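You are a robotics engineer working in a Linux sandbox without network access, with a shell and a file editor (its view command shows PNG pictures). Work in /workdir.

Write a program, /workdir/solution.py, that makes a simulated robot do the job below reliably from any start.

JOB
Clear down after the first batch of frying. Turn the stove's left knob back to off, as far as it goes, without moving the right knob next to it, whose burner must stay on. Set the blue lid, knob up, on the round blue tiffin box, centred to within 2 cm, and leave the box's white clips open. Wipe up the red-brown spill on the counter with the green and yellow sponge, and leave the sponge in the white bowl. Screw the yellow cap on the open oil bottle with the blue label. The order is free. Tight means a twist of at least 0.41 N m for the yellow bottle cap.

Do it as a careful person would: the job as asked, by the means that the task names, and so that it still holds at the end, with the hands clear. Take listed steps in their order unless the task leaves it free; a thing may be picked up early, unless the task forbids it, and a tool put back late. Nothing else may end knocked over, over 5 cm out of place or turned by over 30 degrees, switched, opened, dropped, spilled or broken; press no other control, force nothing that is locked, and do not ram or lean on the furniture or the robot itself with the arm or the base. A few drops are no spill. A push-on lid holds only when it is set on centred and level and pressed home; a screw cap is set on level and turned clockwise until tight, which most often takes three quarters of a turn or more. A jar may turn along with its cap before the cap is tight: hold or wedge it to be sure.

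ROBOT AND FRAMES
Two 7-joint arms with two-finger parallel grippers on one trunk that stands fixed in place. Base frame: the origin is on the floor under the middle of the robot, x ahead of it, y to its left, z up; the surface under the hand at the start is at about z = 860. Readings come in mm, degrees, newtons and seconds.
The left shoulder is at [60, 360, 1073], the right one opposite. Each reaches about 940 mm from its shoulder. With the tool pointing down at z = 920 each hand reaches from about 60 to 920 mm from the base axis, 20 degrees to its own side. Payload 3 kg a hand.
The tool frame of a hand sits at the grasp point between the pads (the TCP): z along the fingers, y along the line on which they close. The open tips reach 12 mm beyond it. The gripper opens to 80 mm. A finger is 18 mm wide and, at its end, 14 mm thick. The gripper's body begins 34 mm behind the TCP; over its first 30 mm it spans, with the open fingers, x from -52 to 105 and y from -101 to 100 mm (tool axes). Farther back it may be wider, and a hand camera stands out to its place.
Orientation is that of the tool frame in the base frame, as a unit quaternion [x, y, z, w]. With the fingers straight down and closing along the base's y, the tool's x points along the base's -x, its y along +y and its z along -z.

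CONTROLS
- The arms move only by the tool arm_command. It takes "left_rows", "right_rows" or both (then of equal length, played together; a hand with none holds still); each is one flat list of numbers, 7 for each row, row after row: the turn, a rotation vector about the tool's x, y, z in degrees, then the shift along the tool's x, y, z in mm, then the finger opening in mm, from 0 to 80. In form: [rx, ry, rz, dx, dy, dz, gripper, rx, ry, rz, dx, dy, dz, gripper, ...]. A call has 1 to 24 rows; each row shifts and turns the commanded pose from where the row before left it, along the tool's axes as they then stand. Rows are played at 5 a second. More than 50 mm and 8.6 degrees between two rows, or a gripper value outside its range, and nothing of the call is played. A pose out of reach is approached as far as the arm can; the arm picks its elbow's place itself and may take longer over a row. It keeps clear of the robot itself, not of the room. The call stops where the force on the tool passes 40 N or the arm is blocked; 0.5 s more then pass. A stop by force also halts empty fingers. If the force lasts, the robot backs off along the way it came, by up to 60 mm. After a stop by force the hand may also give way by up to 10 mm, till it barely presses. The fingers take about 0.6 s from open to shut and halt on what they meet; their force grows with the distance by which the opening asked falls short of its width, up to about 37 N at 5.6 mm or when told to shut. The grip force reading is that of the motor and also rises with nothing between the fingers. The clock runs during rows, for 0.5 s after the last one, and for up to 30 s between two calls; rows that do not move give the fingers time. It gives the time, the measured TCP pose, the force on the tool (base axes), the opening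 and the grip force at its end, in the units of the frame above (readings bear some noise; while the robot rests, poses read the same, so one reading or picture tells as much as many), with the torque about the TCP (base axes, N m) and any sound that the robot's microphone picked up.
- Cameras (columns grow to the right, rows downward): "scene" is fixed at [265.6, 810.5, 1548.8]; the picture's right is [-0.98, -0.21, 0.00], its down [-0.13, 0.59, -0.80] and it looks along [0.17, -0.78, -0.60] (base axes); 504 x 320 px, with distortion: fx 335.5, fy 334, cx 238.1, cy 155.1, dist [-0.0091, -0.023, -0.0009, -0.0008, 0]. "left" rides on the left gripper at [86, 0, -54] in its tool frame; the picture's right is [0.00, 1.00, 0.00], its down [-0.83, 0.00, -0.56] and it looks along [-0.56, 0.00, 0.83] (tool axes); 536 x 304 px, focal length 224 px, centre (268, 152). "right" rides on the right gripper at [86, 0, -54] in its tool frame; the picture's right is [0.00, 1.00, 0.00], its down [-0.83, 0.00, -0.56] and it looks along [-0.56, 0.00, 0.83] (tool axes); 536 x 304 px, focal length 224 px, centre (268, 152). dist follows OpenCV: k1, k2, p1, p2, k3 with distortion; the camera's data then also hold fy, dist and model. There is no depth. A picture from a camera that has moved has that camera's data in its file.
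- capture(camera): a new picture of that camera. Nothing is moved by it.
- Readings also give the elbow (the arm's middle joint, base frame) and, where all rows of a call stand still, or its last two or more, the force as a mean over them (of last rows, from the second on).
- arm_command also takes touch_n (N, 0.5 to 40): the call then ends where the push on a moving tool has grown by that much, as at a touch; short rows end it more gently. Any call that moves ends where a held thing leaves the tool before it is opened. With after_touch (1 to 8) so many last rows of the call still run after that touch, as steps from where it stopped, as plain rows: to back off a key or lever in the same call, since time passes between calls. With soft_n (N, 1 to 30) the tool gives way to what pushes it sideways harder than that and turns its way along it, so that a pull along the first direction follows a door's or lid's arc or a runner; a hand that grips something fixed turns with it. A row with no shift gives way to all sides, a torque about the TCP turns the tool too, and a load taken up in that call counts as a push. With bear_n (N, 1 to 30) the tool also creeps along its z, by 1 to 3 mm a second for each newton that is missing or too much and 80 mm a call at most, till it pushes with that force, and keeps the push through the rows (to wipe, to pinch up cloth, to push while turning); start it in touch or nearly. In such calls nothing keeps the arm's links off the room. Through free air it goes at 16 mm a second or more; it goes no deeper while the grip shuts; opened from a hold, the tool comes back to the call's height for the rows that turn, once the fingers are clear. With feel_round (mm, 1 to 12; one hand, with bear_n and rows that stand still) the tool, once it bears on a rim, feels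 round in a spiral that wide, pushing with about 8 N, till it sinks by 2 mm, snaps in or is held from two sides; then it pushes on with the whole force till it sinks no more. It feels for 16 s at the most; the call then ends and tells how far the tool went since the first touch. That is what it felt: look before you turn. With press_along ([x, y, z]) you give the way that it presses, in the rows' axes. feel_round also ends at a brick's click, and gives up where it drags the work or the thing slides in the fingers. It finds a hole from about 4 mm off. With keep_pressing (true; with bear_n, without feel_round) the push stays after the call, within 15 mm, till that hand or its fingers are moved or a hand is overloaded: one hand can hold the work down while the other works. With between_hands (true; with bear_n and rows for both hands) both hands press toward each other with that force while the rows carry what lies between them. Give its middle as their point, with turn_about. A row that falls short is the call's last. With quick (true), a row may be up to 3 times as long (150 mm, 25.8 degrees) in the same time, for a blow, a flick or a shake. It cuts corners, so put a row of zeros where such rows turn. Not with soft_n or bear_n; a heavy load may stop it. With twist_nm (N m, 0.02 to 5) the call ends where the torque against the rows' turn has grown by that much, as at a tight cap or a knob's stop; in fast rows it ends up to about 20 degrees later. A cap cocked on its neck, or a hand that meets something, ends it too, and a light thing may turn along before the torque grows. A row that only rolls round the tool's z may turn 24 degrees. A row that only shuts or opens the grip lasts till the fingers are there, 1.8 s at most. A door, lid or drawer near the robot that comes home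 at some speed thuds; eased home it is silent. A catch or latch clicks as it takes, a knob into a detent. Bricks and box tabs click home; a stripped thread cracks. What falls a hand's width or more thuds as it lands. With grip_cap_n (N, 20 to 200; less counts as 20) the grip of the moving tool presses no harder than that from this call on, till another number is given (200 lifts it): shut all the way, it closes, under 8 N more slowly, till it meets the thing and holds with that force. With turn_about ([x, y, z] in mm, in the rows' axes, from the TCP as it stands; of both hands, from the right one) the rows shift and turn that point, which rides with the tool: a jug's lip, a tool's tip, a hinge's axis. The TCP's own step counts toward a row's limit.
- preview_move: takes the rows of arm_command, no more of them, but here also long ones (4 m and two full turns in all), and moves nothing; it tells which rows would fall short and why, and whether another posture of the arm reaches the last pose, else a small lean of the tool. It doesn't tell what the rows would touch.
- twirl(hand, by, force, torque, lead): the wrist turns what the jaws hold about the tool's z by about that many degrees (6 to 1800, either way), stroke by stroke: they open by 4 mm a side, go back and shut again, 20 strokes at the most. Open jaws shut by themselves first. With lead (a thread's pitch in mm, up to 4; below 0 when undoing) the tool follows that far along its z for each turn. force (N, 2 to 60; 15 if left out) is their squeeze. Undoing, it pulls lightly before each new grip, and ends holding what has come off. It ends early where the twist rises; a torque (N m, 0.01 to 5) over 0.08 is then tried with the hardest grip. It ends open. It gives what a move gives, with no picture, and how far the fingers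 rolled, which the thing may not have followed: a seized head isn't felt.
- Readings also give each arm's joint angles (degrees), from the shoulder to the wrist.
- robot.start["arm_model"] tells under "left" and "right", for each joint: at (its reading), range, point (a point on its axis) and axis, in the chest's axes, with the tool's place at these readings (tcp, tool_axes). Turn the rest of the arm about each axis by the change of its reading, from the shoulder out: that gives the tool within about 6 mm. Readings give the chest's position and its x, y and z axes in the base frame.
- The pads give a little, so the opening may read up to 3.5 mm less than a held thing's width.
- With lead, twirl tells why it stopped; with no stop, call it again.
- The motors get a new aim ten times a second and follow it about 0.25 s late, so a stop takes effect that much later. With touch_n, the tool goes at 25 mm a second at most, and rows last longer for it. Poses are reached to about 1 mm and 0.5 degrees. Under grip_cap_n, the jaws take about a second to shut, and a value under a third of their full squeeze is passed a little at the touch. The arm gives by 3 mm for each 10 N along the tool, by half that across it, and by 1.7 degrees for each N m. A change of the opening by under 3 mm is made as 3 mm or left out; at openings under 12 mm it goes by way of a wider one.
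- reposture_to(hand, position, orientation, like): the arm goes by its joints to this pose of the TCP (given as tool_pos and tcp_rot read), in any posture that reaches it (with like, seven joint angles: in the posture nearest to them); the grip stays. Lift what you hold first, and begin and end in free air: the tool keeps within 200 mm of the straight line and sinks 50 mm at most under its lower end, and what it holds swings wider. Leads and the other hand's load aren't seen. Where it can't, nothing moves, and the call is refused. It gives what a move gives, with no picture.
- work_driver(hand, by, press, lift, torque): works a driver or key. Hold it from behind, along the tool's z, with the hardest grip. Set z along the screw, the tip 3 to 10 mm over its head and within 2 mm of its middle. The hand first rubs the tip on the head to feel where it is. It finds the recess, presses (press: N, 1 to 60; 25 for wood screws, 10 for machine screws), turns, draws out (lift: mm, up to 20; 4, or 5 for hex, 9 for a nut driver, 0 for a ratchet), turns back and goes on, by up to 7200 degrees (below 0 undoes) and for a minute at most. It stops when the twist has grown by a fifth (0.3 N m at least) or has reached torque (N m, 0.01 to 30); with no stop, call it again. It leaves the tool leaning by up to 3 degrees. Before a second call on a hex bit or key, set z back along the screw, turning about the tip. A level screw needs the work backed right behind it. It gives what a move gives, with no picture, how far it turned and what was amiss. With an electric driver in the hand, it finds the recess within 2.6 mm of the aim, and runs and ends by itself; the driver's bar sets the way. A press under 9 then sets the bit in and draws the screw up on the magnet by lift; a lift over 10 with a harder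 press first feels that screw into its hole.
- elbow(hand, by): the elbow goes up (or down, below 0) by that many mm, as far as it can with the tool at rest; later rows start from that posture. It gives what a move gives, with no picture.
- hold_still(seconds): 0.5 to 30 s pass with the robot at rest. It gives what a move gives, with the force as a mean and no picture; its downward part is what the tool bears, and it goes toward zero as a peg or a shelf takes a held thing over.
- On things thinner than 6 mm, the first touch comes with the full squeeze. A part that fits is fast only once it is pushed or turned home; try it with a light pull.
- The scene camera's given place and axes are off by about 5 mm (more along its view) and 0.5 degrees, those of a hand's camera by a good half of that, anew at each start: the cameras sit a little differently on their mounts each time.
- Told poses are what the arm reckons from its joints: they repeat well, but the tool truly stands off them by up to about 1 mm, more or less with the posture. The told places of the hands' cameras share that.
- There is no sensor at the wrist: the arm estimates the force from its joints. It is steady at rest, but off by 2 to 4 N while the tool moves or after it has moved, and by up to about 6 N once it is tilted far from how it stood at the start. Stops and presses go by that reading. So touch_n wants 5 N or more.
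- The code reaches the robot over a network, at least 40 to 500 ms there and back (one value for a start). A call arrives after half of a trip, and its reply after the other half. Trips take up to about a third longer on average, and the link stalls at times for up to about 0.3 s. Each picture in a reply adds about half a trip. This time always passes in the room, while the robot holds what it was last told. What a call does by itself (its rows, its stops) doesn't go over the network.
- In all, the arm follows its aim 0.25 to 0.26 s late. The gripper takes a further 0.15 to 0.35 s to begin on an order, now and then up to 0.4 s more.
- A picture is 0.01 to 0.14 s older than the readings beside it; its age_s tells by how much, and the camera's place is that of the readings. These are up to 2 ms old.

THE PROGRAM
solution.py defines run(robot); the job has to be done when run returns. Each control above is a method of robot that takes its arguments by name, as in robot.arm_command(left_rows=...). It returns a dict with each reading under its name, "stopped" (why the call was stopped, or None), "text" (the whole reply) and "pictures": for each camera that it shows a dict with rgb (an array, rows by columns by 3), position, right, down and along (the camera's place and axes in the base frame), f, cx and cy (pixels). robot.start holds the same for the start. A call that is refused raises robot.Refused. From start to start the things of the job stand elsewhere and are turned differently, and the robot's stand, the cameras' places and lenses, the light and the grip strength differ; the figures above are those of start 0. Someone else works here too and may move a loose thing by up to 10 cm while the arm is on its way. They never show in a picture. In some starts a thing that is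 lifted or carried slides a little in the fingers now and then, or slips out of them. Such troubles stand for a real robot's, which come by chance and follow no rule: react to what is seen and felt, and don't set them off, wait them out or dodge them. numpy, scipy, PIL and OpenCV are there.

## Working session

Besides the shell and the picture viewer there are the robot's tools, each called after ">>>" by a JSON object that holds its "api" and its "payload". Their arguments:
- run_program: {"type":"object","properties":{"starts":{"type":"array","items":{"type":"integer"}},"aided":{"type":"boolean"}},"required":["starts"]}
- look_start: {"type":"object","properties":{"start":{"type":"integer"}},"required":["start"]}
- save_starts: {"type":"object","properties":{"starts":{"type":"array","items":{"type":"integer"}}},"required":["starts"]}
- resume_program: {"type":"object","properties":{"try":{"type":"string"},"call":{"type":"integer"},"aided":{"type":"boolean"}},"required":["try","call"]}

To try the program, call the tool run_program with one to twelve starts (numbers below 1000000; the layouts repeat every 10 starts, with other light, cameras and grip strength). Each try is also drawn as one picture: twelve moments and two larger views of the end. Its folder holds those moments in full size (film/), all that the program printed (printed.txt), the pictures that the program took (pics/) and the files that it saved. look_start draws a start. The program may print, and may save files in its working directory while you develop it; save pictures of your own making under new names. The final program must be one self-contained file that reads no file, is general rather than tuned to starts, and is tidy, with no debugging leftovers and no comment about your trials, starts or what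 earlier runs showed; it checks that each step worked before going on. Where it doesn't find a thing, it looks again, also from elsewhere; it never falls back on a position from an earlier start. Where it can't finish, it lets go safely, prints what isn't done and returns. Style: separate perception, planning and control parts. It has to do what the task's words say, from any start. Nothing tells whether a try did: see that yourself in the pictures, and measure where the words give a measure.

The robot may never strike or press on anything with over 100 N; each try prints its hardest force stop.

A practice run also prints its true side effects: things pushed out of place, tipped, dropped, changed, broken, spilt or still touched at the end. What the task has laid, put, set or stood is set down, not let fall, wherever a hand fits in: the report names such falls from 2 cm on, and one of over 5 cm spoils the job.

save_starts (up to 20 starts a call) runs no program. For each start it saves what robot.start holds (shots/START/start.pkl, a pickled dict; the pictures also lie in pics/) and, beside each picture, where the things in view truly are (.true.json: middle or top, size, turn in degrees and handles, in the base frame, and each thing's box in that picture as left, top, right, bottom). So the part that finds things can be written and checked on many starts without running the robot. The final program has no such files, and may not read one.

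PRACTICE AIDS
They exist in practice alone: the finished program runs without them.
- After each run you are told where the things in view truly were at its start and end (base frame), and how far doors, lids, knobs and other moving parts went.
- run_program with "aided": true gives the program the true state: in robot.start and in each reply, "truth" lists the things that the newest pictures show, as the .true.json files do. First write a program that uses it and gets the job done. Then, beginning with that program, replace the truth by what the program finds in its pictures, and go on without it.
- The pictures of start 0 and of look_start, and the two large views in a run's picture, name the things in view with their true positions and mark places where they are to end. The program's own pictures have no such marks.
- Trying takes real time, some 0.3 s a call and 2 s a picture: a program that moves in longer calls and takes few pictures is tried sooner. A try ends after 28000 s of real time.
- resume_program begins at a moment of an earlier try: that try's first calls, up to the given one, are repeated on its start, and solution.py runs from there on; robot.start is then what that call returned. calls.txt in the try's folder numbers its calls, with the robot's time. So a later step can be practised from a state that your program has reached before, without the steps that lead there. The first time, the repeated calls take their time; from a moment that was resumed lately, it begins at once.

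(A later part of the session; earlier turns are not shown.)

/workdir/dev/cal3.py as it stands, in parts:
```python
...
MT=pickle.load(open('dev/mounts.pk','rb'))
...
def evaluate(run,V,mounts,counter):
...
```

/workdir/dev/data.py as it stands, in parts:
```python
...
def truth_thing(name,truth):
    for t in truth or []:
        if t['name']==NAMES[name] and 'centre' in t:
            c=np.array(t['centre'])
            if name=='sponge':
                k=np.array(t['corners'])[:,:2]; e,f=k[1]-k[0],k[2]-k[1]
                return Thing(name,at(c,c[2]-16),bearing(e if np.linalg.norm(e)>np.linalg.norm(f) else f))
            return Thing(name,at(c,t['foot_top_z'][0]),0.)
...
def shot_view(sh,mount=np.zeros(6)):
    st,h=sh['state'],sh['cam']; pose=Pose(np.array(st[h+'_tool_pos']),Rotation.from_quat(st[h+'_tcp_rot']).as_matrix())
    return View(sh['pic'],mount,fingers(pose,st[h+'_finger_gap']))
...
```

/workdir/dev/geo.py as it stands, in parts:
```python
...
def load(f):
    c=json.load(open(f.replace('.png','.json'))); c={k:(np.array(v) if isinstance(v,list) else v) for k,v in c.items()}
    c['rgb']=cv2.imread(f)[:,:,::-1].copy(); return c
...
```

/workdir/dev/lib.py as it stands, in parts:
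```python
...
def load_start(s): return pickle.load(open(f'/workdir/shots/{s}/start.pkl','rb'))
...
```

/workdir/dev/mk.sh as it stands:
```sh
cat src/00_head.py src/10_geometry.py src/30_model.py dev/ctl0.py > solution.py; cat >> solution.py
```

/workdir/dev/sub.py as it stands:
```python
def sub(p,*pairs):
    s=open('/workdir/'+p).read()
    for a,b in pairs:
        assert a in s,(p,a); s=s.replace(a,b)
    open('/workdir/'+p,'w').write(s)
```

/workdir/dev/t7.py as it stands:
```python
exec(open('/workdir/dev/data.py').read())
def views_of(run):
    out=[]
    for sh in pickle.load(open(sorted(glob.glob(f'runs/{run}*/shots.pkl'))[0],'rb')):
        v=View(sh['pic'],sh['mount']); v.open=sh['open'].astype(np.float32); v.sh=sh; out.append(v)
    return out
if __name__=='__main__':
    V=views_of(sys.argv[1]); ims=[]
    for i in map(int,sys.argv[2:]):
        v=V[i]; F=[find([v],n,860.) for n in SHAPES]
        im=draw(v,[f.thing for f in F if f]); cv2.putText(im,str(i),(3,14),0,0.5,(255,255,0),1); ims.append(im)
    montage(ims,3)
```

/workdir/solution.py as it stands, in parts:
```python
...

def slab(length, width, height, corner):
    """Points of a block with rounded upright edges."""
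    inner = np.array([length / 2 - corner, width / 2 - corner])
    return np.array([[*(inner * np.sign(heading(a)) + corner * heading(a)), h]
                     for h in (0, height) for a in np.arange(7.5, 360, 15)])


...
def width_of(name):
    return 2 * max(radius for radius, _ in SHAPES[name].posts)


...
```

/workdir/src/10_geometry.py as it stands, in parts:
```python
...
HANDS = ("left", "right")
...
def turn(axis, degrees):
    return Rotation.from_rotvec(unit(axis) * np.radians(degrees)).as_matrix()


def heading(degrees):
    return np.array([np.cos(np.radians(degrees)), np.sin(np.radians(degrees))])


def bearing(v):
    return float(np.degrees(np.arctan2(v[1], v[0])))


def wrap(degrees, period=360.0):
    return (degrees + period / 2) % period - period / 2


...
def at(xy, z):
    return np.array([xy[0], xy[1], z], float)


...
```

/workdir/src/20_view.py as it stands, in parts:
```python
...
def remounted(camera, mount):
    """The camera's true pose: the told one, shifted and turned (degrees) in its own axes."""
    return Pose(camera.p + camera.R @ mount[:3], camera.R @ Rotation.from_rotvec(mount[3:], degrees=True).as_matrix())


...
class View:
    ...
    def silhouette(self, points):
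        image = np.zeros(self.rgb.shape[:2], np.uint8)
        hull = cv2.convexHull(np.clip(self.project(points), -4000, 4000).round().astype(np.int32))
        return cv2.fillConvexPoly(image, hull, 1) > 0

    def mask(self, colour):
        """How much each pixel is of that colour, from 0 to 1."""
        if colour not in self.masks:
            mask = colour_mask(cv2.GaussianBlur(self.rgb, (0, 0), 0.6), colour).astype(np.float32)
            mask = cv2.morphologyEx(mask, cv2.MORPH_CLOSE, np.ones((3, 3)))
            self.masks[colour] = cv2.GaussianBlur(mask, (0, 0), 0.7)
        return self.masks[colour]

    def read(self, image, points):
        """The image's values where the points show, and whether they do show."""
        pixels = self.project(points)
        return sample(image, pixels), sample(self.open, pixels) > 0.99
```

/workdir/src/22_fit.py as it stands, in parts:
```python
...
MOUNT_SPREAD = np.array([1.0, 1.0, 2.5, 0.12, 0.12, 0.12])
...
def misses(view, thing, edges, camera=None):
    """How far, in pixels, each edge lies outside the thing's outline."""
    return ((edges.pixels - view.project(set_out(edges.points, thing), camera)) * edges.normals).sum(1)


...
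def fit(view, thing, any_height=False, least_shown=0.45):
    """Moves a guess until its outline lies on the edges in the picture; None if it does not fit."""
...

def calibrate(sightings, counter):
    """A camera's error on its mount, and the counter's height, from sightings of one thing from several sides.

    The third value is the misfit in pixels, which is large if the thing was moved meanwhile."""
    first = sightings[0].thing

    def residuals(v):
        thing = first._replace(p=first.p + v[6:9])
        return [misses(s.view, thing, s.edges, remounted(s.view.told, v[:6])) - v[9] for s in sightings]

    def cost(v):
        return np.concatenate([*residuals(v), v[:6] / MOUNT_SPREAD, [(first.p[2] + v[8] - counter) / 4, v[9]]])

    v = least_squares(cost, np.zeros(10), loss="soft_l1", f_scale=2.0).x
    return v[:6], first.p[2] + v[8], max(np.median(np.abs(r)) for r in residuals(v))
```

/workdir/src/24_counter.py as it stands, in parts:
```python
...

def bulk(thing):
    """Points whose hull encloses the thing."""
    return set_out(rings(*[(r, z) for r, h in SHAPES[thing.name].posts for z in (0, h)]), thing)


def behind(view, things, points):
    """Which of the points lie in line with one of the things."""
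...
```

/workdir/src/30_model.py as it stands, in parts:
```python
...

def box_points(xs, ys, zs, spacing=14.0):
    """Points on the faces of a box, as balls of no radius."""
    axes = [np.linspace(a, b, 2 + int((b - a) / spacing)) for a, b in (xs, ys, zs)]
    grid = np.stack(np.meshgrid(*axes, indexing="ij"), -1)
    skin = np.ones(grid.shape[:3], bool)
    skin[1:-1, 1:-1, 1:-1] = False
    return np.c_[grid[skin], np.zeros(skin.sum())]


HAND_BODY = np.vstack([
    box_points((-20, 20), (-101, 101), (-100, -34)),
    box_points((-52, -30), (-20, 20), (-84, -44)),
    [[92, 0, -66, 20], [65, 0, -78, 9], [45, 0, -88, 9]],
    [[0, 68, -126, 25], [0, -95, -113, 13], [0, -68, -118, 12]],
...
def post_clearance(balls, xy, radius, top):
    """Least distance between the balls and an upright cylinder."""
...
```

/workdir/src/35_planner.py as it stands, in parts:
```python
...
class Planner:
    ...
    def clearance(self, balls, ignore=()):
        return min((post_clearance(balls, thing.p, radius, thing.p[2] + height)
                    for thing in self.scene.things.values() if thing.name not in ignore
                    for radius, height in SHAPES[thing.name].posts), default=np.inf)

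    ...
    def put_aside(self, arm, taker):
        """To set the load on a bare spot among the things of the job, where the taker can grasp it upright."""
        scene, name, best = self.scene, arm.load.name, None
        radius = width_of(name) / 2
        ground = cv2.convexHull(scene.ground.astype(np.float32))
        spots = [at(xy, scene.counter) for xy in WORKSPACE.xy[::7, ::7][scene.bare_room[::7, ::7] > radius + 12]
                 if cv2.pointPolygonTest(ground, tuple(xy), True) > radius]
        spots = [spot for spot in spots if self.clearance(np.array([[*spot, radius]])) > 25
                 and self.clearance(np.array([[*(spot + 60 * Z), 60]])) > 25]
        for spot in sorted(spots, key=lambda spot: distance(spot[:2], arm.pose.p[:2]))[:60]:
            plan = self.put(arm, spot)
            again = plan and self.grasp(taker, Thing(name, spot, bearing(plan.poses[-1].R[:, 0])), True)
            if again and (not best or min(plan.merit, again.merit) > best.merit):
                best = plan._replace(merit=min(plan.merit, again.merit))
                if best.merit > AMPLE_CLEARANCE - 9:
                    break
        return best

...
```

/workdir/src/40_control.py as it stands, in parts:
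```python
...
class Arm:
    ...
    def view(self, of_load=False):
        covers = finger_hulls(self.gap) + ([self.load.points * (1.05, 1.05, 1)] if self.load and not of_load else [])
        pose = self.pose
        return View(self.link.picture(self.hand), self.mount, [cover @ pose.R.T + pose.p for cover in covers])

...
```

```bash
cd /workdir; cat > dev/cal4.py <<'E'
import sys; sys.argv=sys.argv[:1]
exec(open('/workdir/dev/cal3.py').read())
def calibrate2(sightings, counter, csig=1.5):
    keys = sorted({(hand, s.thing.name) for hand, s in sightings})
    first = {key: next(s.thing for hand, s in sightings if (hand, s.thing.name) == key) for key in keys}
    def residuals(v):
        mounts, places = v[1:13].reshape(2, 6), v[13:].reshape(-1, 3)
        for hand, s in sightings:
            key = hand, s.thing.name
            dx, dy, bleed = places[keys.index(key)]
            thing = first[key]._replace(p=at(first[key].p[:2] + (dx, dy), counter + v[0]))
            yield misses(s.view, thing, s.edges, remounted(s.view.told, mounts[HANDS.index(hand)])) - 0.85 - bleed
    def cost(v):
        return np.concatenate([*residuals(v), v[1:13] / np.tile(MOUNT_SPREAD, 2), [2 * v[0] / csig], v[15::3] * 2 / 0.3])
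    v = least_squares(cost, np.zeros(13 + 3 * len(keys)), loss="soft_l1", f_scale=1.0, x_scale='jac', ftol=1e-5).x
    return dict(zip(HANDS, v[1:13].reshape(2, 6))), counter + v[0]
import os
RUNS=os.environ.get('RUNS',' '.join(RUNS)).split()
for run in RUNS:
    V=views_of(run); C=[v for v in V if not v.sh['mount'].any()]; S=[]
    for i,v in enumerate(C):
        for n in ('lid','bowl','bottle','cap','box'):
            T=truth_thing(n,v.sh['truth'])
            if T and (s:=fit(v,T._replace(p=T.p+(1,1,0)),any_height=n in('lid','bowl'),least_shown=0.7)) and s.support>0.6: S.append((i,v.sh['cam'],s))
    print(run,len(S),MT.get((run,'left')),MT.get((run,'right')))
    for tag,sel in (('A',lambda i,h,s:i>1 and (h,s.thing.name) in(('left','lid'),('right','bowl'))),('B',lambda i,h,s:i>1 and s.thing.name!='box'),('C',lambda i,h,s:True)):
        t=time.time(); m,c=calibrate2([(h,s) for i,h,s in S if sel(i,h,s)],860.5); evaluate(f'  {tag} %.0fs'%(time.time()-t),V,m,c); print('       ',m['left'],m['right'])
E
python dev/cal4.py
```

```text
017 27 [-1.6 -1.2  3.3 -0.  -0.   0.1] [ 2.1 -2.3  5.  -0.  -0.  -0.1]
  A 0s | 860.9 | hover [-2.1  0.2] [-0.6 -0.9] | bottle [ 0.6 -2.2] [ 0.5 -2.2] [ 0.3 -2.5] | inhand [-2.3 -0.2  0.3]
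        [-1.5  0.1  1.   0.   0.   0. ] [ 1.7 -1.6  3.9 -0.   0.  -0. ]
  B 0s | 861.0 | hover [-2.   0.2] [-0.5 -1. ] | bottle [ 0.6 -2.4] [ 0.5 -2.5] [ 0.3 -2.7] | inhand [-2.  -0.4  0.1]
        [-1.5  0.1  0.9  0.   0.   0. ] [ 1.6 -1.8  3.5 -0.   0.   0.1]
  C 0s | 861.1 | hover [-0.9  0.2] [-0.3 -1. ] | bottle [0.7 1.3] [ 0.5 -0.2] [ 0.4 -0. ] | inhand [-2.  -0.4  0.4]
        [-1.4 -0.6  4.9  0.2  0.   0. ] [ 1.5 -1.9  3.7 -0.1  0.1  0. ]
018_start0 29 [ 0.9  0.1 -4.   0.1  0.   0. ] [ 0.9  1.2 -3.2  0.3  0.6 -0. ]
  A 0s | 860.5 | hover [-1.4 -0.8] [-0.6 -1.3] | bottle [0.4 0.3] [0.8 0.8] [0.2 0.5] | inhand [-1.4 -0.8  1. ]
        [ 0.5  0.3 -5.   0.1  0.1  0.1] [ 2.2  1.9 -2.4  0.5  0.3  0.1]
  B 0s | 860.3 | hover [-1.3 -0.7] [-0.8 -1.3] | bottle [0.5 1. ] [0.9 1.3] [0.4 1. ] | inhand [-1.2 -0.9  0.5]
        [ 0.7  0.1 -4.3  0.1  0.1  0. ] [ 2.1  2.  -2.9  0.5  0.3  0. ]
  C 0s | 860.6 | hover [ 0.3 -0.6] [-0.6 -1.4] | bottle [-0.2  3.4] [0.8 3.2] [0.3 3.3] | inhand [-1.  -1.   0.6]
        [ 1.1 -1.3 -1.4  0.  -0.   0.2] [ 1.6  1.8 -3.1  0.4  0.5 -0.1]
018_start1 35 [-2.8 -1.1  4.5  0.1 -0.3 -0. ] [ 0.8  4.3  0.9 -0.3 -0.2  0.3]
  A 0s | 861.1 | hover [-1.8 -0.2] [0.6 0.1] | bottle [-0.6 -2.9] [-0.5 -2.7] [-0.7 -2.9] | inhand [0.4 0.  0.8]
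        [-3.9  0.2  1.3  0.1 -0.1 -0. ] [ 0.5  3.8  1.9 -0.3 -0.   0.1]
  B 0s | 861.4 | hover [-0.5  0.1] [0.6 0.3] | bottle [ 0.2 -0.5] [-0.1 -1.3] [-0.2 -1.1] | inhand [0.4 0.5 0.8]
        [-3.3 -0.7  3.9  0.1 -0.1 -0.2] [ 0.9  3.9  1.6 -0.3 -0.1 -0. ]
  C 1s | 861.5 | hover [-0.6  0.2] [0.5 0.4] | bottle [ 0.2 -1. ] [-0.1 -1.6] [-0.1 -1.4] | inhand [0.5 0.6 0.4]
        [-3.2 -0.7  3.4  0.1 -0.1 -0.2] [ 1.4  4.   1.2 -0.3 -0.2  0.1]
018_start12 32 [-1.5 -0.3 -3.6 -0.1 -0.1 -0. ] [ 2.7  0.3 -2.8  0.2 -0.  -0. ]
  A 0s | 860.7 | hover [0.8 1. ] | bottle [-0.3 -0.5] [-0.1 -1.2] [-0.  -1.1] | inhand [-0.5  1.   1. ]
        [-1.7  0.3 -3.2  0.1 -0.   0. ] [ 3.  -0.4 -3.3  0.2 -0.  -0. ]
  B 0s | 860.7 | hover [1.  0.8] | bottle [-0.1 -0.6] [ 0.3 -0.9] [ 0.5 -0.8] | inhand [-0.7  0.8  1.5]
        [-0.8 -0.3 -3.3 -0.  -0.2 -0.1] [ 2.6 -0.5 -2.9  0.2  0.  -0. ]
  C 0s | 860.6 | hover [1.  0.8] | bottle [-0.  -0.8] [ 0.3 -0.9] [ 0.5 -0.9] | inhand [-0.7  0.8  1.5]
        [-0.9 -0.2 -3.6 -0.  -0.1 -0.1] [ 2.7 -0.4 -2.9  0.2 -0.   0. ]
018_start6 32 [ 0.6  0.1 -2.   0.1 -0.2  0.2] [-0.6 -1.6  7.2  0.  -0.1  0. ]
  A 0s | 860.6 | hover [0.  0.6] | bottle [1.6 0.7] [ 0.3 -0.1] [0.2 0.3] | inhand [-0.7  0.9  0.2]
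        [-0.1  0.4 -1.2  0.2  0.   0. ] [-0.7 -1.1  6.6  0.1 -0.   0.1]
  B 0s | 860.6 | hover [0.3 0.9] | bottle [0.4 1.6] [0.3 0.5] [0.2 0.9] | inhand [-0.5  1.3  0.5]
        [ 0.7  0.3 -0.4  0.2 -0.2  0.2] [-0.3 -1.5  6.8  0.1 -0.1 -0.1]
  C 0s | 860.6 | hover [0.4 0.9] | bottle [0.2 0.6] [ 0.2 -0.1] [0.1 0.3] | inhand [-0.4  1.4  0.6]
        [ 0.6  0.3 -1.5  0.2 -0.2  0.3] [-0.3 -1.6  6.8  0.  -0.1 -0.1]
```

```bash
cd /workdir; cat > src/15_things.py <<'E'
# ======================================================================================
# The things of the job: their shapes, with heights counted from where they stand
# ======================================================================================

Thing = namedtuple("Thing", "name p yaw")
Shape = namedtuple("Shape", "colour points fill posts")
Post = namedtuple("Post", "radius height out toward", defaults=(0.0, 0.0))


def rings(*profile):
    """Points on level circles, each given by its radius and height."""
    return np.array([[*(r * heading(a)), h] for r, h in profile for a in range(0, 360, 6)])


def slab(length, width, height, corner):
    """Points of a block with rounded upright edges."""
    inner = np.array([length / 2 - corner, width / 2 - corner])
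    return np.array([[*(inner * np.sign(heading(a)) + corner * heading(a)), h]
                     for h in (0, height) for a in np.arange(7.5, 360, 15)])


# The points span the coloured part, of which at least the share "fill" shows that colour.
# The posts are upright cylinders that together enclose the whole thing, the box's open clips included.
SHAPES = {
    "lid": Shape("blue", rings((61, 10.8)), 0.8, [Post(70, 19), Post(15, 38)]),
    "box": Shape("blue", rings((68.2, 2), (70.7, 85.3)), 0.05,
                 [Post(70, 86)] + [Post(26, 56, 92, toward) for toward in (0, 120, 240)]),
    "bottle": Shape("blue", rings((36.4, 7.3), (36.4, 115.6)), 0.7,
                    [Post(36, 135), Post(32, 156), Post(26, 172), Post(17, 207)]),
    "cap": Shape("yellow", rings((16.6, 1), (16.6, 16.4)), 0.75, [Post(17, 17)]),
    "sponge": Shape("sponge", slab(90, 60, 32, 6), 0.75, [Post(36, 32, out) for out in (-22, 0, 22)]),
    "bowl": Shape("white", rings((30, 0), (56, 25), (67, 46), (74.4, 68.2)), 0.6, [Post(75, 68)]),
}


def height_of(name):
    return max(post.height for post in SHAPES[name].posts)


def radius_of(name):
    return max(post.out + post.radius for post in SHAPES[name].posts)


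def set_out(points, thing):
    return points @ turn(Z, thing.yaw).T + thing.p


def posts_of(thing):
    """The place, radius and top of each post."""
    return [(thing.p[:2] + post.out * heading(thing.yaw + post.toward), post.radius, thing.p[2] + post.height)
            for post in SHAPES[thing.name].posts]


def bulk(thing):
    """Points round the thing, whose hull encloses it."""
    if thing.name == "sponge":
        return set_out(box_points((-46, 46), (-31, 31), (0, 32))[:, :3], thing)
    return np.vstack([rings((radius, thing.p[2]), (radius, top))[::2] + at(xy, 0) for xy, radius, top in posts_of(thing)])


E
python - <<'E'
exec(open('dev/sub.py').read())
bp='''def box_points(xs, ys, zs, spacing=14.0):
    """Points on the faces of a box, as balls of no radius."""
    axes = [np.linspace(a, b, 2 + int((b - a) / spacing)) for a, b in (xs, ys, zs)]
    grid = np.stack(np.meshgrid(*axes, indexing="ij"), -1)
    skin = np.ones(grid.shape[:3], bool)
    skin[1:-1, 1:-1, 1:-1] = False
    return np.c_[grid[skin], np.zeros(skin.sum())]


'''
sub('src/30_model.py',(bp,''),('''    box_points((-20, 20), (-101, 101), (-100, -34)),
    box_points((-52, -30), (-20, 20), (-84, -44)),
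''','''    specks(box_points((-20, 20), (-101, 101), (-100, -34))),
    specks(box_points((-52, -30), (-20, 20), (-84, -44))),
'''),('HAND_BODY = ','''def specks(points):
    """The points as balls (x, y, z, radius) of no size."""
    return np.c_[points, np.zeros(len(points))]


HAND_BODY = '''))
sub('src/15_things.py',('def slab(',bp.replace(', as balls of no radius','').replace('np.c_[grid[skin], np.zeros(skin.sum())]','grid[skin]')+'def slab('),('(0, 32))[:, :3]','(0, 32))'))
sub('src/24_counter.py',('''def bulk(thing):
    """Points whose hull encloses the thing."""
    return set_out(rings(*[(r, z) for r, h in SHAPES[thing.name].posts for z in (0, h)]), thing)


''',''))
sub('src/22_fit.py',('''def calibrate(''','''def clip_bearing(views, box):
    """The direction in which one of the box's three white clips stands out."""
    clip = np.array([[out, across, 46 - 0.4 * (out - 95)] for out in (84, 92, 100, 106) for across in (-9, -3, 3, 9)])
    bearings = np.arange(0, 360, 3)
    points = np.array([set_out(clip, box._replace(yaw=yaw)) for yaw in bearings])
    whiteness = np.zeros(len(bearings))
    for view in views:
        beside = view.mask("white") * view.open * ~view.silhouette(set_out(SHAPES["box"].points, box))
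        white = view.read(beside, points)[0].mean(1)
        whiteness += white - np.maximum(np.roll(white, 8), np.roll(white, -8)).clip(0, white)
    return float(bearings[ndimage.gaussian_filter1d(whiteness.reshape(3, -1).sum(0), 1.5, mode="wrap").argmax()])


def calibrate('''))
sub('src/35_planner.py',('''        return min((post_clearance(balls, thing.p, radius, thing.p[2] + height)
                    for thing in self.scene.things.values() if thing.name not in ignore
                    for radius, height in SHAPES[thing.name].posts), default=np.inf)''','''        return min((post_clearance(balls, *post) for thing in self.scene.things.values() if thing.name not in ignore
                    for post in posts_of(thing)), default=np.inf)'''),
('width_of(name) / 2','radius_of(name)'))
E
cat > dev/t9.py <<'E'
__name__='x'; exec(open('/workdir/dev/t7.py').read())
def tyaw(tr):
    b=truth_thing('box',tr); c=[t for t in tr if 'clip' in t['name']]
    return b,(bearing(np.array(c[0]['centre'])-b.p) if b and c else None)
for run in ['017','018_start0','018_start1','018_start12','018_start6']:
    o=[]
    for v in views_of(run):
        b,y=tyaw(v.sh['truth'] or [])
        if y is not None and (s:=fit(v,b)): o.append(round(wrap(clip_bearing([v],s.thing)-y,120)))
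    print(run,o)
o=[]
for s in range(40):
    st=load_start(s); v=shot_view(dict(state=st,cam='left',pic=st['pictures']['left'])); b,y=tyaw(json.load(open(f'shots/{s}/pics/000_left.true.json'))['things'])
    if y is not None and (f:=fit(v,b)): o.append(round(wrap(clip_bearing([v],f.thing)-y,120)))
print(o)
E
python dev/t9.py
```

```text
017 [-1, -1, 2, -10, -7, -7, 2]
018_start0 [0, 3, 0, 0, 3, 6, 0, 3, 0, 3, 0, 3, 3, 3, 0, 3, 0, 3, 3, 9, 3, 9, 3, 9, 3, 6, 3, 6, 3, 0, 3, 0]
018_start1 [-5, -5, -2, -8, -5, -5, -5, -5, -5, -5, -5, -5, -5, -8, -5, -5, -5, -5, -5, -5, -5, -5, -2, -5, -5, -5, -2, -5, -5, -5, -5, -5, -5, -5, -5, -5, -5, -5, -5, -5, -5]
018_start12 [-1, -10, -7, -7, -4, 1, 1, 7, -7, -7]
018_start6 [-5, -11, -2, -5, -5, -5, -5, -5, -11, -5, -11, -5, -11, -2, 10, -3, -15, 10, 0, -6, 0, -6, -6, -6, -9, -6, -3, -6, 10, 7]
[3, 3, -4, -4, -4, 1, 4, -3, -5, 0, 0, 3, -4, -4, -4, -5, -3, 3, 3, 3, -7, -1, -1, 4, -3, -3, -5, 3, 3, -7, -4, 4, -3, 3, 3]
```

```bash
cd /workdir && wc -l src/*.py && cat src/00_head.py src/10_geometry.py src/15_things.py src/20_view.py
```

```text
   17 src/00_head.py
   52 src/10_geometry.py
   69 src/15_things.py
   87 src/20_view.py
  140 src/22_fit.py
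  104 src/24_counter.py
   68 src/26_stove.py
  126 src/30_model.py
  256 src/35_planner.py
  146 src/40_control.py
  215 src/50_job.py
  225 src/60_steps.py
 1505 total
"""Clear down after frying: stove knob off, spill wiped, cap screwed on, lid on the tiffin box.

Parts: geometry, perception (pictures -> places), planning (places -> poses that are clear),
control (poses -> robot calls) and the job itself. Units are mm, degrees and newtons.
"""
import contextlib
import itertools
import re
from collections import namedtuple

import cv2
import numpy as np
from scipy import ndimage
from scipy.optimize import least_squares
from scipy.spatial.distance import cdist
from scipy.spatial.transform import Rotation

# ======================================================================================
# Geometry
# ======================================================================================

X, Y, Z = np.eye(3)
HANDS = ("left", "right")
Pose = namedtuple("Pose", "p R")


def unit(v):
    v = np.asarray(v, float)
    return v / np.linalg.norm(v)


def turn(axis, degrees):
    return Rotation.from_rotvec(unit(axis) * np.radians(degrees)).as_matrix()


def heading(degrees):
    return np.array([np.cos(np.radians(degrees)), np.sin(np.radians(degrees))])


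def bearing(v):
    return float(np.degrees(np.arctan2(v[1], v[0])))


def wrap(degrees, period=360.0):
    return (degrees + period / 2) % period - period / 2


def distance(a, b):
    return float(np.linalg.norm(np.subtract(a, b)))


def at(xy, z):
    return np.array([xy[0], xy[1], z], float)


def facing(yaw=0.0, pitch=0.0, roll=0.0):
    """Tool axes: fingers down with the camera toward the robot, then rolled about the
    fingers, pitched forward and yawed."""
    return turn(Z, yaw) @ turn(Y, -pitch) @ np.diag([-1.0, 1.0, -1.0]) @ turn(Z, roll)


def shifted(pose, by):
    return Pose(pose.p + by, pose.R)


def backed(pose, by):
    return Pose(pose.p - by * pose.R[:, 2], pose.R)


# ======================================================================================
# The things of the job: their shapes, with heights counted from where they stand
# ======================================================================================

Thing = namedtuple("Thing", "name p yaw")
Shape = namedtuple("Shape", "colour points fill posts")
Post = namedtuple("Post", "radius height out toward", defaults=(0.0, 0.0))


def rings(*profile):
    """Points on level circles, each given by its radius and height."""
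    return np.array([[*(r * heading(a)), h] for r, h in profile for a in range(0, 360, 6)])


def box_points(xs, ys, zs, spacing=14.0):
    """Points on the faces of a box."""
    axes = [np.linspace(a, b, 2 + int((b - a) / spacing)) for a, b in (xs, ys, zs)]
    grid = np.stack(np.meshgrid(*axes, indexing="ij"), -1)
    skin = np.ones(grid.shape[:3], bool)
    skin[1:-1, 1:-1, 1:-1] = False
    return grid[skin]


def slab(length, width, height, corner):
    """Points of a block with rounded upright edges."""
    inner = np.array([length / 2 - corner, width / 2 - corner])
    return np.array([[*(inner * np.sign(heading(a)) + corner * heading(a)), h]
                     for h in (0, height) for a in np.arange(7.5, 360, 15)])


# The points span the coloured part, of which at least the share "fill" shows that colour.
# The posts are upright cylinders that together enclose the whole thing, the box's open clips included.
SHAPES = {
    "lid": Shape("blue", rings((61, 10.8)), 0.8, [Post(70, 19), Post(15, 38)]),
    "box": Shape("blue", rings((68.2, 2), (70.7, 85.3)), 0.05,
                 [Post(70, 86)] + [Post(26, 56, 92, toward) for toward in (0, 120, 240)]),
    "bottle": Shape("blue", rings((36.4, 7.3), (36.4, 115.6)), 0.7,
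                    [Post(36, 135), Post(32, 156), Post(26, 172), Post(17, 207)]),
    "cap": Shape("yellow", rings((16.6, 1), (16.6, 16.4)), 0.75, [Post(17, 17)]),
    "sponge": Shape("sponge", slab(90, 60, 32, 6), 0.75, [Post(36, 32, out) for out in (-22, 0, 22)]),
    "bowl": Shape("white", rings((30, 0), (56, 25), (67, 46), (74.4, 68.2)), 0.6, [Post(75, 68)]),
}


def height_of(name):
    return max(post.height for post in SHAPES[name].posts)


def radius_of(name):
    return max(post.out + post.radius for post in SHAPES[name].posts)


def set_out(points, thing):
    return points @ turn(Z, thing.yaw).T + thing.p


def posts_of(thing):
    """The place, radius and top of each post."""
    return [(thing.p[:2] + post.out * heading(thing.yaw + post.toward), post.radius, thing.p[2] + post.height)
            for post in SHAPES[thing.name].posts]


def bulk(thing):
    """Points round the thing, whose hull encloses it."""
    if thing.name == "sponge":
        return set_out(box_points((-46, 46), (-31, 31), (0, 32)), thing)
    return np.vstack([rings((radius, thing.p[2]), (radius, top))[::2] + at(xy, 0) for xy, radius, top in posts_of(thing)])


# ======================================================================================
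# Perception: one picture
# ======================================================================================

def colour_mask(rgb, colour):
    hue, saturation, value = cv2.split(cv2.cvtColor(rgb.astype(np.float32) / 255, cv2.COLOR_RGB2HSV))
    chroma = saturation * value
    dark = np.percentile(value, 25)

    def hued(low, high, least_saturation, least_chroma):
        return (wrap(hue - (low + high) / 2) ** 2 < ((high - low) / 2) ** 2) \
            & (saturation > least_saturation) & (chroma > least_chroma)

    if colour == "blue":
        return hued(190, 232, 0.52, 0.10) | hued(190, 232, 0.3, 0.2)
    if colour == "yellow":
        return hued(34, 62, 0.4, 0.11)
    if colour == "sponge":
        return hued(34, 66, 0.35, 0.10) | hued(104, 170, 0.25, 0.045)
    if colour == "brown":
        return hued(-12, 26, 0.33, 0.09)
    if colour == "white":
        return (saturation < 0.24) & (value > min(2.4 * dark, 0.42))
    bare = (value < 2.4 * dark) & ((saturation < 0.3) | hued(200, 240, 0, 0) & (saturation < 0.52))
    # Glare fades into the dark counter without an edge.
    smooth, count = ndimage.label(ndimage.gaussian_gradient_magnitude(np.log(value + 0.1), 1.2) < 0.045)
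    mostly_bare = np.r_[False, ndimage.mean(bare, smooth, range(1, count + 1)) > 0.6]
    return bare | mostly_bare[smooth] & (saturation < 0.3)


def remounted(camera, mount):
    """The camera's true pose: the told one, shifted and turned (degrees) in its own axes."""
    return Pose(camera.p + camera.R @ mount[:3], camera.R @ Rotation.from_rotvec(mount[3:], degrees=True).as_matrix())


def sample(image, pixels):
    return ndimage.map_coordinates(image, [pixels[..., 1], pixels[..., 0]], order=1, cval=0.0)


class View:
    """A picture with its camera. The covers are convex sets of points that hide what lies behind them."""

    def __init__(self, picture, mount, covers=()):
        self.rgb = np.asarray(picture["rgb"], np.uint8)
        self.focal = np.array([picture["f"], picture.get("fy", picture["f"])])
        self.middle = np.array([picture["cx"], picture["cy"]]) - 0.5
        if picture.get("dist") is not None:
            lens = np.vstack([np.c_[np.diag(self.focal), self.middle], Z])
            self.rgb = cv2.undistort(self.rgb, lens, np.array(picture["dist"]))
        axes = np.column_stack([picture[k] for k in ("right", "down", "along")])
        self.told = Pose(np.array(picture["position"], float), Rotation.from_matrix(axes).as_matrix())
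        self.camera = remounted(self.told, mount)
        self.masks = {}
        hidden = np.zeros(self.rgb.shape[:2], bool)
        for cover in covers:
            hidden |= self.silhouette(cover)
        self.open = ndimage.binary_erosion(~hidden, iterations=3).astype(np.float32)

    def project(self, points, camera=None):
        camera = camera or self.camera
        local = (points - camera.p) @ camera.R
        return self.middle + self.focal * local[..., :2] / np.maximum(local[..., 2:], 5.0)

    def on_level(self, pixel, z):
        """The point of that height that the pixel shows; None if its ray does not go down to it."""
        ray = self.camera.R @ np.r_[(pixel - self.middle) / self.focal, 1.0]
        return self.camera.p + ray * (z - self.camera.p[2]) / ray[2] if ray[2] < -0.15 else None

    def silhouette(self, points):
        image = np.zeros(self.rgb.shape[:2], np.uint8)
        hull = cv2.convexHull(np.clip(self.project(points), -4000, 4000).round().astype(np.int32))
        return cv2.fillConvexPoly(image, hull, 1) > 0

    def mask(self, colour):
        """How much each pixel is of that colour, from 0 to 1."""
        if colour not in self.masks:
            mask = colour_mask(cv2.GaussianBlur(self.rgb, (0, 0), 0.6), colour).astype(np.float32)
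            mask = cv2.morphologyEx(mask, cv2.MORPH_CLOSE, np.ones((3, 3)))
            self.masks[colour] = cv2.GaussianBlur(mask, (0, 0), 0.7)
        return self.masks[colour]

    def read(self, image, points):
        """The image's values where the points show, and whether they do show."""
        pixels = self.project(points)
        return sample(image, pixels), sample(self.open, pixels) > 0.99
```

```bash
cd /workdir && cat src/22_fit.py src/24_counter.py
```

```text
# ======================================================================================
# Perception: things, found by laying their outlines on the edges of their colours
# ======================================================================================

Edges = namedtuple("Edges", "points pixels normals shown")
Sighting = namedtuple("Sighting", "thing support view edges")
OUTLINE_POINTS = 96
MOUNT_SPREAD = np.array([1.0, 1.0, 2.5, 0.12, 0.12, 0.12])


def outline(view, thing):
    """Points of the thing, in its own axes, evenly spread round the edge of its coloured part."""
    points = SHAPES[thing.name].points
    if thing.name == "bottle":
        toward = view.camera.p[:2] - thing.p[:2]
        radius, (low, high) = points[0, 0], points[[0, -1], 2]
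        half = np.degrees(np.arccos(min(1.0, radius / np.linalg.norm(toward))))
        arc = bearing(toward) - thing.yaw + np.linspace(-half, half, 25)
        loop = np.array([[*(radius * heading(a)), h] for h, way in ((low, arc), (high, arc[::-1])) for a in way])
    else:
        loop = points[cv2.convexHull(view.project(set_out(points, thing)).astype(np.float32), returnPoints=False)[:, 0]]
    if cv2.contourArea(view.project(set_out(loop, thing)).astype(np.float32), oriented=True) < 0:
        loop = loop[::-1]
    loop = np.vstack([loop, loop[:1]])
    length = np.r_[0, np.cumsum(np.linalg.norm(np.diff(view.project(set_out(loop, thing)), axis=0), axis=1))]
    steps = np.linspace(0, length[-1], OUTLINE_POINTS, endpoint=False)
    return np.column_stack([np.interp(steps, length, column) for column in loop.T])


def nearest_edges(view, thing, reach):
    """For each point of the outline that shows, the nearest place within reach where the colour ends."""
    points = outline(view, thing)
    pixels = view.project(set_out(points, thing))
    along = np.roll(pixels, -1, 0) - np.roll(pixels, 1, 0)
    normals = np.c_[along[:, 1], -along[:, 0]] / (np.linalg.norm(along, axis=1)[:, None] + 1e-9)
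    offsets = np.arange(-np.ceil(reach), np.ceil(reach) + 1)
    probes = pixels[:, None] + offsets[:, None] * normals[:, None]
    level, shows = sample(view.mask(SHAPES[thing.name].colour), probes) - 0.5, sample(view.open, probes) > 0.99
    ends = (level[:, :-1] > 0) & (level[:, 1:] <= 0) & shows[:, :-1] & shows[:, 1:]
    where = np.where(ends, offsets[:-1] + level[:, :-1] / np.maximum(level[:, :-1] - level[:, 1:], 1e-6), np.inf)
    where = where[np.arange(len(where)), np.abs(where).argmin(1)]
    found = np.isfinite(where)
    return Edges(points[found], pixels[found] + where[found, None] * normals[found], normals[found],
                 int((found | shows[:, len(offsets) // 2]).sum()))


def misses(view, thing, edges, camera=None):
    """How far, in pixels, each edge lies outside the thing's outline."""
    return ((edges.pixels - view.project(set_out(edges.points, thing), camera)) * edges.normals).sum(1)


def apparent_radius(view, thing):
    return np.sqrt(cv2.contourArea(view.project(set_out(outline(view, thing), thing)).astype(np.float32)) / np.pi)


def fit(view, thing, any_height=False, least_shown=0.45):
    """Moves a guess until its outline lies on the edges in the picture; None if it does not fit."""
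    free = np.eye(4)[[True, True, any_height, thing.name == "sponge"]]

    def moved(step):
        change = step[1:] @ free
        return Thing(thing.name, thing.p + change[:3], thing.yaw + change[3])

    def cost(step):
        bleed = 0.9 + 0.9 * np.tanh(step[0])
        return np.r_[misses(view, moved(step), edges) - bleed, 2 * step[0], 0.02 * step[1:]]

    size = apparent_radius(view, thing)
    if not 3 < size < 400:
        return None
    for share in (0.5, 0.3, 0.15, 0.06):
        reach = max(3.5, share * size)
        edges = nearest_edges(view, thing, reach)
        if len(edges.points) < 16:
            return None
        solved = least_squares(cost, np.zeros(1 + len(free)), loss="cauchy", f_scale=reach / 3, ftol=1e-4)
        thing = moved(solved.x)
    close = (np.abs(solved.fun[:len(edges.points)]) < 1.0 + 0.03 * size).sum()
    inside = np.zeros(view.open.shape, np.uint8)
    cv2.fillPoly(inside, [view.project(set_out(outline(view, thing), thing)).round().astype(np.int32)], 1)
    shape = SHAPES[thing.name]
    fill = (view.mask(shape.colour) * inside * view.open).sum() / ((inside * view.open).sum() + 1)
    if edges.shown < least_shown * OUTLINE_POINTS or close < 0.65 * edges.shown or fill < shape.fill:
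        return None
    return Sighting(thing, close / OUTLINE_POINTS, view, edges)


def guesses(view, name, z):
    """Where a thing standing at that height might be, from the patches of its colour."""
    shape = SHAPES[name]
    count, _, boxes, _ = cv2.connectedComponentsWithStats((view.mask(shape.colour) * view.open > 0.5).astype(np.uint8))
    for left, top, width, height, area in boxes[1:count]:
        middle = view.on_level(np.array([left + width / 2, top + height / 2]), z + shape.points[:, 2].mean())
        if middle is None or area < 30:
            continue
        guess = Thing(name, at(middle, z), 0.0)
        if 0.5 < max(width, height) / 2 / (apparent_radius(view, guess) + 1e-6) < 2.6:
            yield from (guess._replace(yaw=yaw) for yaw in ((0, 45, 90, 135) if name == "sponge" else (0,)))


def find(views, name, z, expected=None, **options):
    """The best sighting of a thing that stands at height z. One that is expected is sought near its place only."""
    sightings = []
    for view in views:
        for guess in itertools.chain(guesses(view, name, z), [expected] if expected else []):
            if not expected or distance(guess.p[:2], expected.p[:2]) < 220:
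                sightings.append(fit(view, guess, **options))
    return max(filter(None, sightings), key=lambda sighting: sighting.support, default=None)


def clip_bearing(views, box):
    """The direction in which one of the box's three white clips stands out."""
    clip = np.array([[out, across, 46 - 0.4 * (out - 95)] for out in (84, 92, 100, 106) for across in (-9, -3, 3, 9)])
    bearings = np.arange(0, 360, 3)
    points = np.array([set_out(clip, box._replace(yaw=yaw)) for yaw in bearings])
    whiteness = np.zeros(len(bearings))
    for view in views:
        beside = view.mask("white") * view.open * ~view.silhouette(set_out(SHAPES["box"].points, box))
        white = view.read(beside, points)[0].mean(1)
        whiteness += white - np.maximum(np.roll(white, 8), np.roll(white, -8)).clip(0, white)
    return float(bearings[ndimage.gaussian_filter1d(whiteness.reshape(3, -1).sum(0), 1.5, mode="wrap").argmax()])


def calibrate(sightings, counter):
    """A camera's error on its mount, and the counter's height, from sightings of one thing from several sides.

    The third value is the misfit in pixels, which is large if the thing was moved meanwhile."""
    first = sightings[0].thing

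    def residuals(v):
        thing = first._replace(p=first.p + v[6:9])
        return [misses(s.view, thing, s.edges, remounted(s.view.told, v[:6])) - v[9] for s in sightings]

    def cost(v):
        return np.concatenate([*residuals(v), v[:6] / MOUNT_SPREAD, [(first.p[2] + v[8] - counter) / 4, v[9]]])

    v = least_squares(cost, np.zeros(10), loss="soft_l1", f_scale=2.0).x
    return v[:6], first.p[2] + v[8], max(np.median(np.abs(r)) for r in residuals(v))


# ======================================================================================
# Perception: the counter, seen as level maps
# ======================================================================================

class Chart:
    """A level grid of cells over a part of the counter."""

    def __init__(self, low, high, cell):
        self.low, self.cell = np.array(low, float), cell
        self.xy = np.stack(np.meshgrid(*[np.arange(a, b, cell) for a, b in zip(low, high)], indexing="ij"), -1)

    def points(self, z):
        return np.dstack([self.xy, np.full(self.xy.shape[:2], z)])

    def near(self, xy, radius):
        return np.linalg.norm(self.xy - xy[:2], axis=-1) < radius

    def lookup(self, values, xy):
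        return ndimage.map_coordinates(values, ((np.atleast_2d(xy)[:, :2] - self.low) / self.cell).T,
                                       order=1, mode="nearest")

    def room(self, taken):
        """Each cell's distance to the nearest taken cell."""
        return ndimage.distance_transform_edt(~taken) * self.cell if taken.any() else np.full(taken.shape, 1e3)


WORKSPACE = Chart((120, -650), (1000, 700), 3.0)


def behind(view, things, points):
    """Which of the points lie in line with one of the things."""
    hidden = np.zeros(view.open.shape, bool)
    for thing in things:
        hidden |= view.silhouette(bulk(thing))
    return view.read(ndimage.binary_dilation(hidden, iterations=3) * 1.0, points)[0] > 0


def votes(views, colour, z, things=()):
    """For each cell at that height: how many views show it in that colour, and how many show it at all."""
    agree, show = np.zeros((2, *WORKSPACE.xy.shape[:2]))
    for view in views:
        level, shows = view.read(view.mask(colour), WORKSPACE.points(z))
        shows &= ~behind(view, things, WORKSPACE.points(z))
        agree += shows & (level > 0.5)
        show += shows
    return agree, show


def other_things(views, z, things):
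    """The cells at that height that no view sees through to the bare counter, the things of the job apart."""
    bare, show = votes(views, "bare", z, things)
    taken = (bare == 0) & (show > 0)
    return ndimage.binary_opening(ndimage.binary_closing(taken, iterations=2), iterations=2)


def front_edge(views, counter):
    """How far ahead the bare counter begins."""
    bare, show = votes(views, "bare", counter)
    is_counter = bare.sum(1) > 0.7 * show.sum(1)
    return WORKSPACE.xy[np.argmax(ndimage.binary_opening(is_counter, iterations=3)), 0, 0]


def find_spill(views, counter, things):
    """The middle of the red-brown patch that lies flat on the bare counter; None if none shows."""
    brown, show = votes(views, "brown", counter, things)
    bare = votes(views, "bare", counter, things)[0]
    labels, count = ndimage.label(ndimage.binary_opening((brown == show) & (show > 0), iterations=3))
    best, best_score = None, 0.0
    for label in range(1, count + 1):
        patch = labels == label
        away = WORKSPACE.room(patch)
        border = (away > 9) & (away < 24) & (show > 0)
        score = bare[border].sum() / (show[border].sum() + 1)
        if 700 < patch.sum() * WORKSPACE.cell ** 2 < 20000 and score > max(best_score, 0.7):
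            best, best_score = WORKSPACE.xy[patch].mean(0), score
    return best


def find_stains(view, centre, counter, things):
    """The places round the centre that are redder than the counter, and the share of that region that shows."""
    chart = Chart(centre - 110, centre + 110, 1.5)
    points = chart.points(counter)
    rgb = cv2.GaussianBlur(view.rgb.astype(np.float32), (0, 0), 0.9)
    redness, shows = view.read((rgb[..., 0] - rgb[..., 1]) / (rgb[..., 1] + 15), points)
    shows &= chart.near(centre, 108) & ~behind(view, things, points)
    if not shows.any():
        return np.empty((0, 2)), 0.0
    labels, count = ndimage.label(shows & (redness > np.median(redness[shows]) + 0.17), np.ones((3, 3)))
    stained = np.zeros_like(shows)
    for label in range(1, count + 1):
        patch = labels == label
        # Patterns and other things run on out of the region; a stain ends inside it.
        if patch.sum() > 3 and not (patch & ~chart.near(centre, 100)).any():
            stained |= patch
    return chart.xy[stained], shows[chart.near(centre, 60)].mean()


def lies_in_bowl(view, bowl):
    """Whether a view from above shows the sponge, and shows it within the bowl's rim."""
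    sponge = view.mask("sponge") * view.open
    rim, round_rim = (view.silhouette(set_out(rings((radius, height_of("bowl"))), bowl)) for radius in (75, 100))
    return sponge[rim].mean() > 0.12 and sponge[round_rim & ~rim].sum() < 0.1 * sponge[rim].sum()
```

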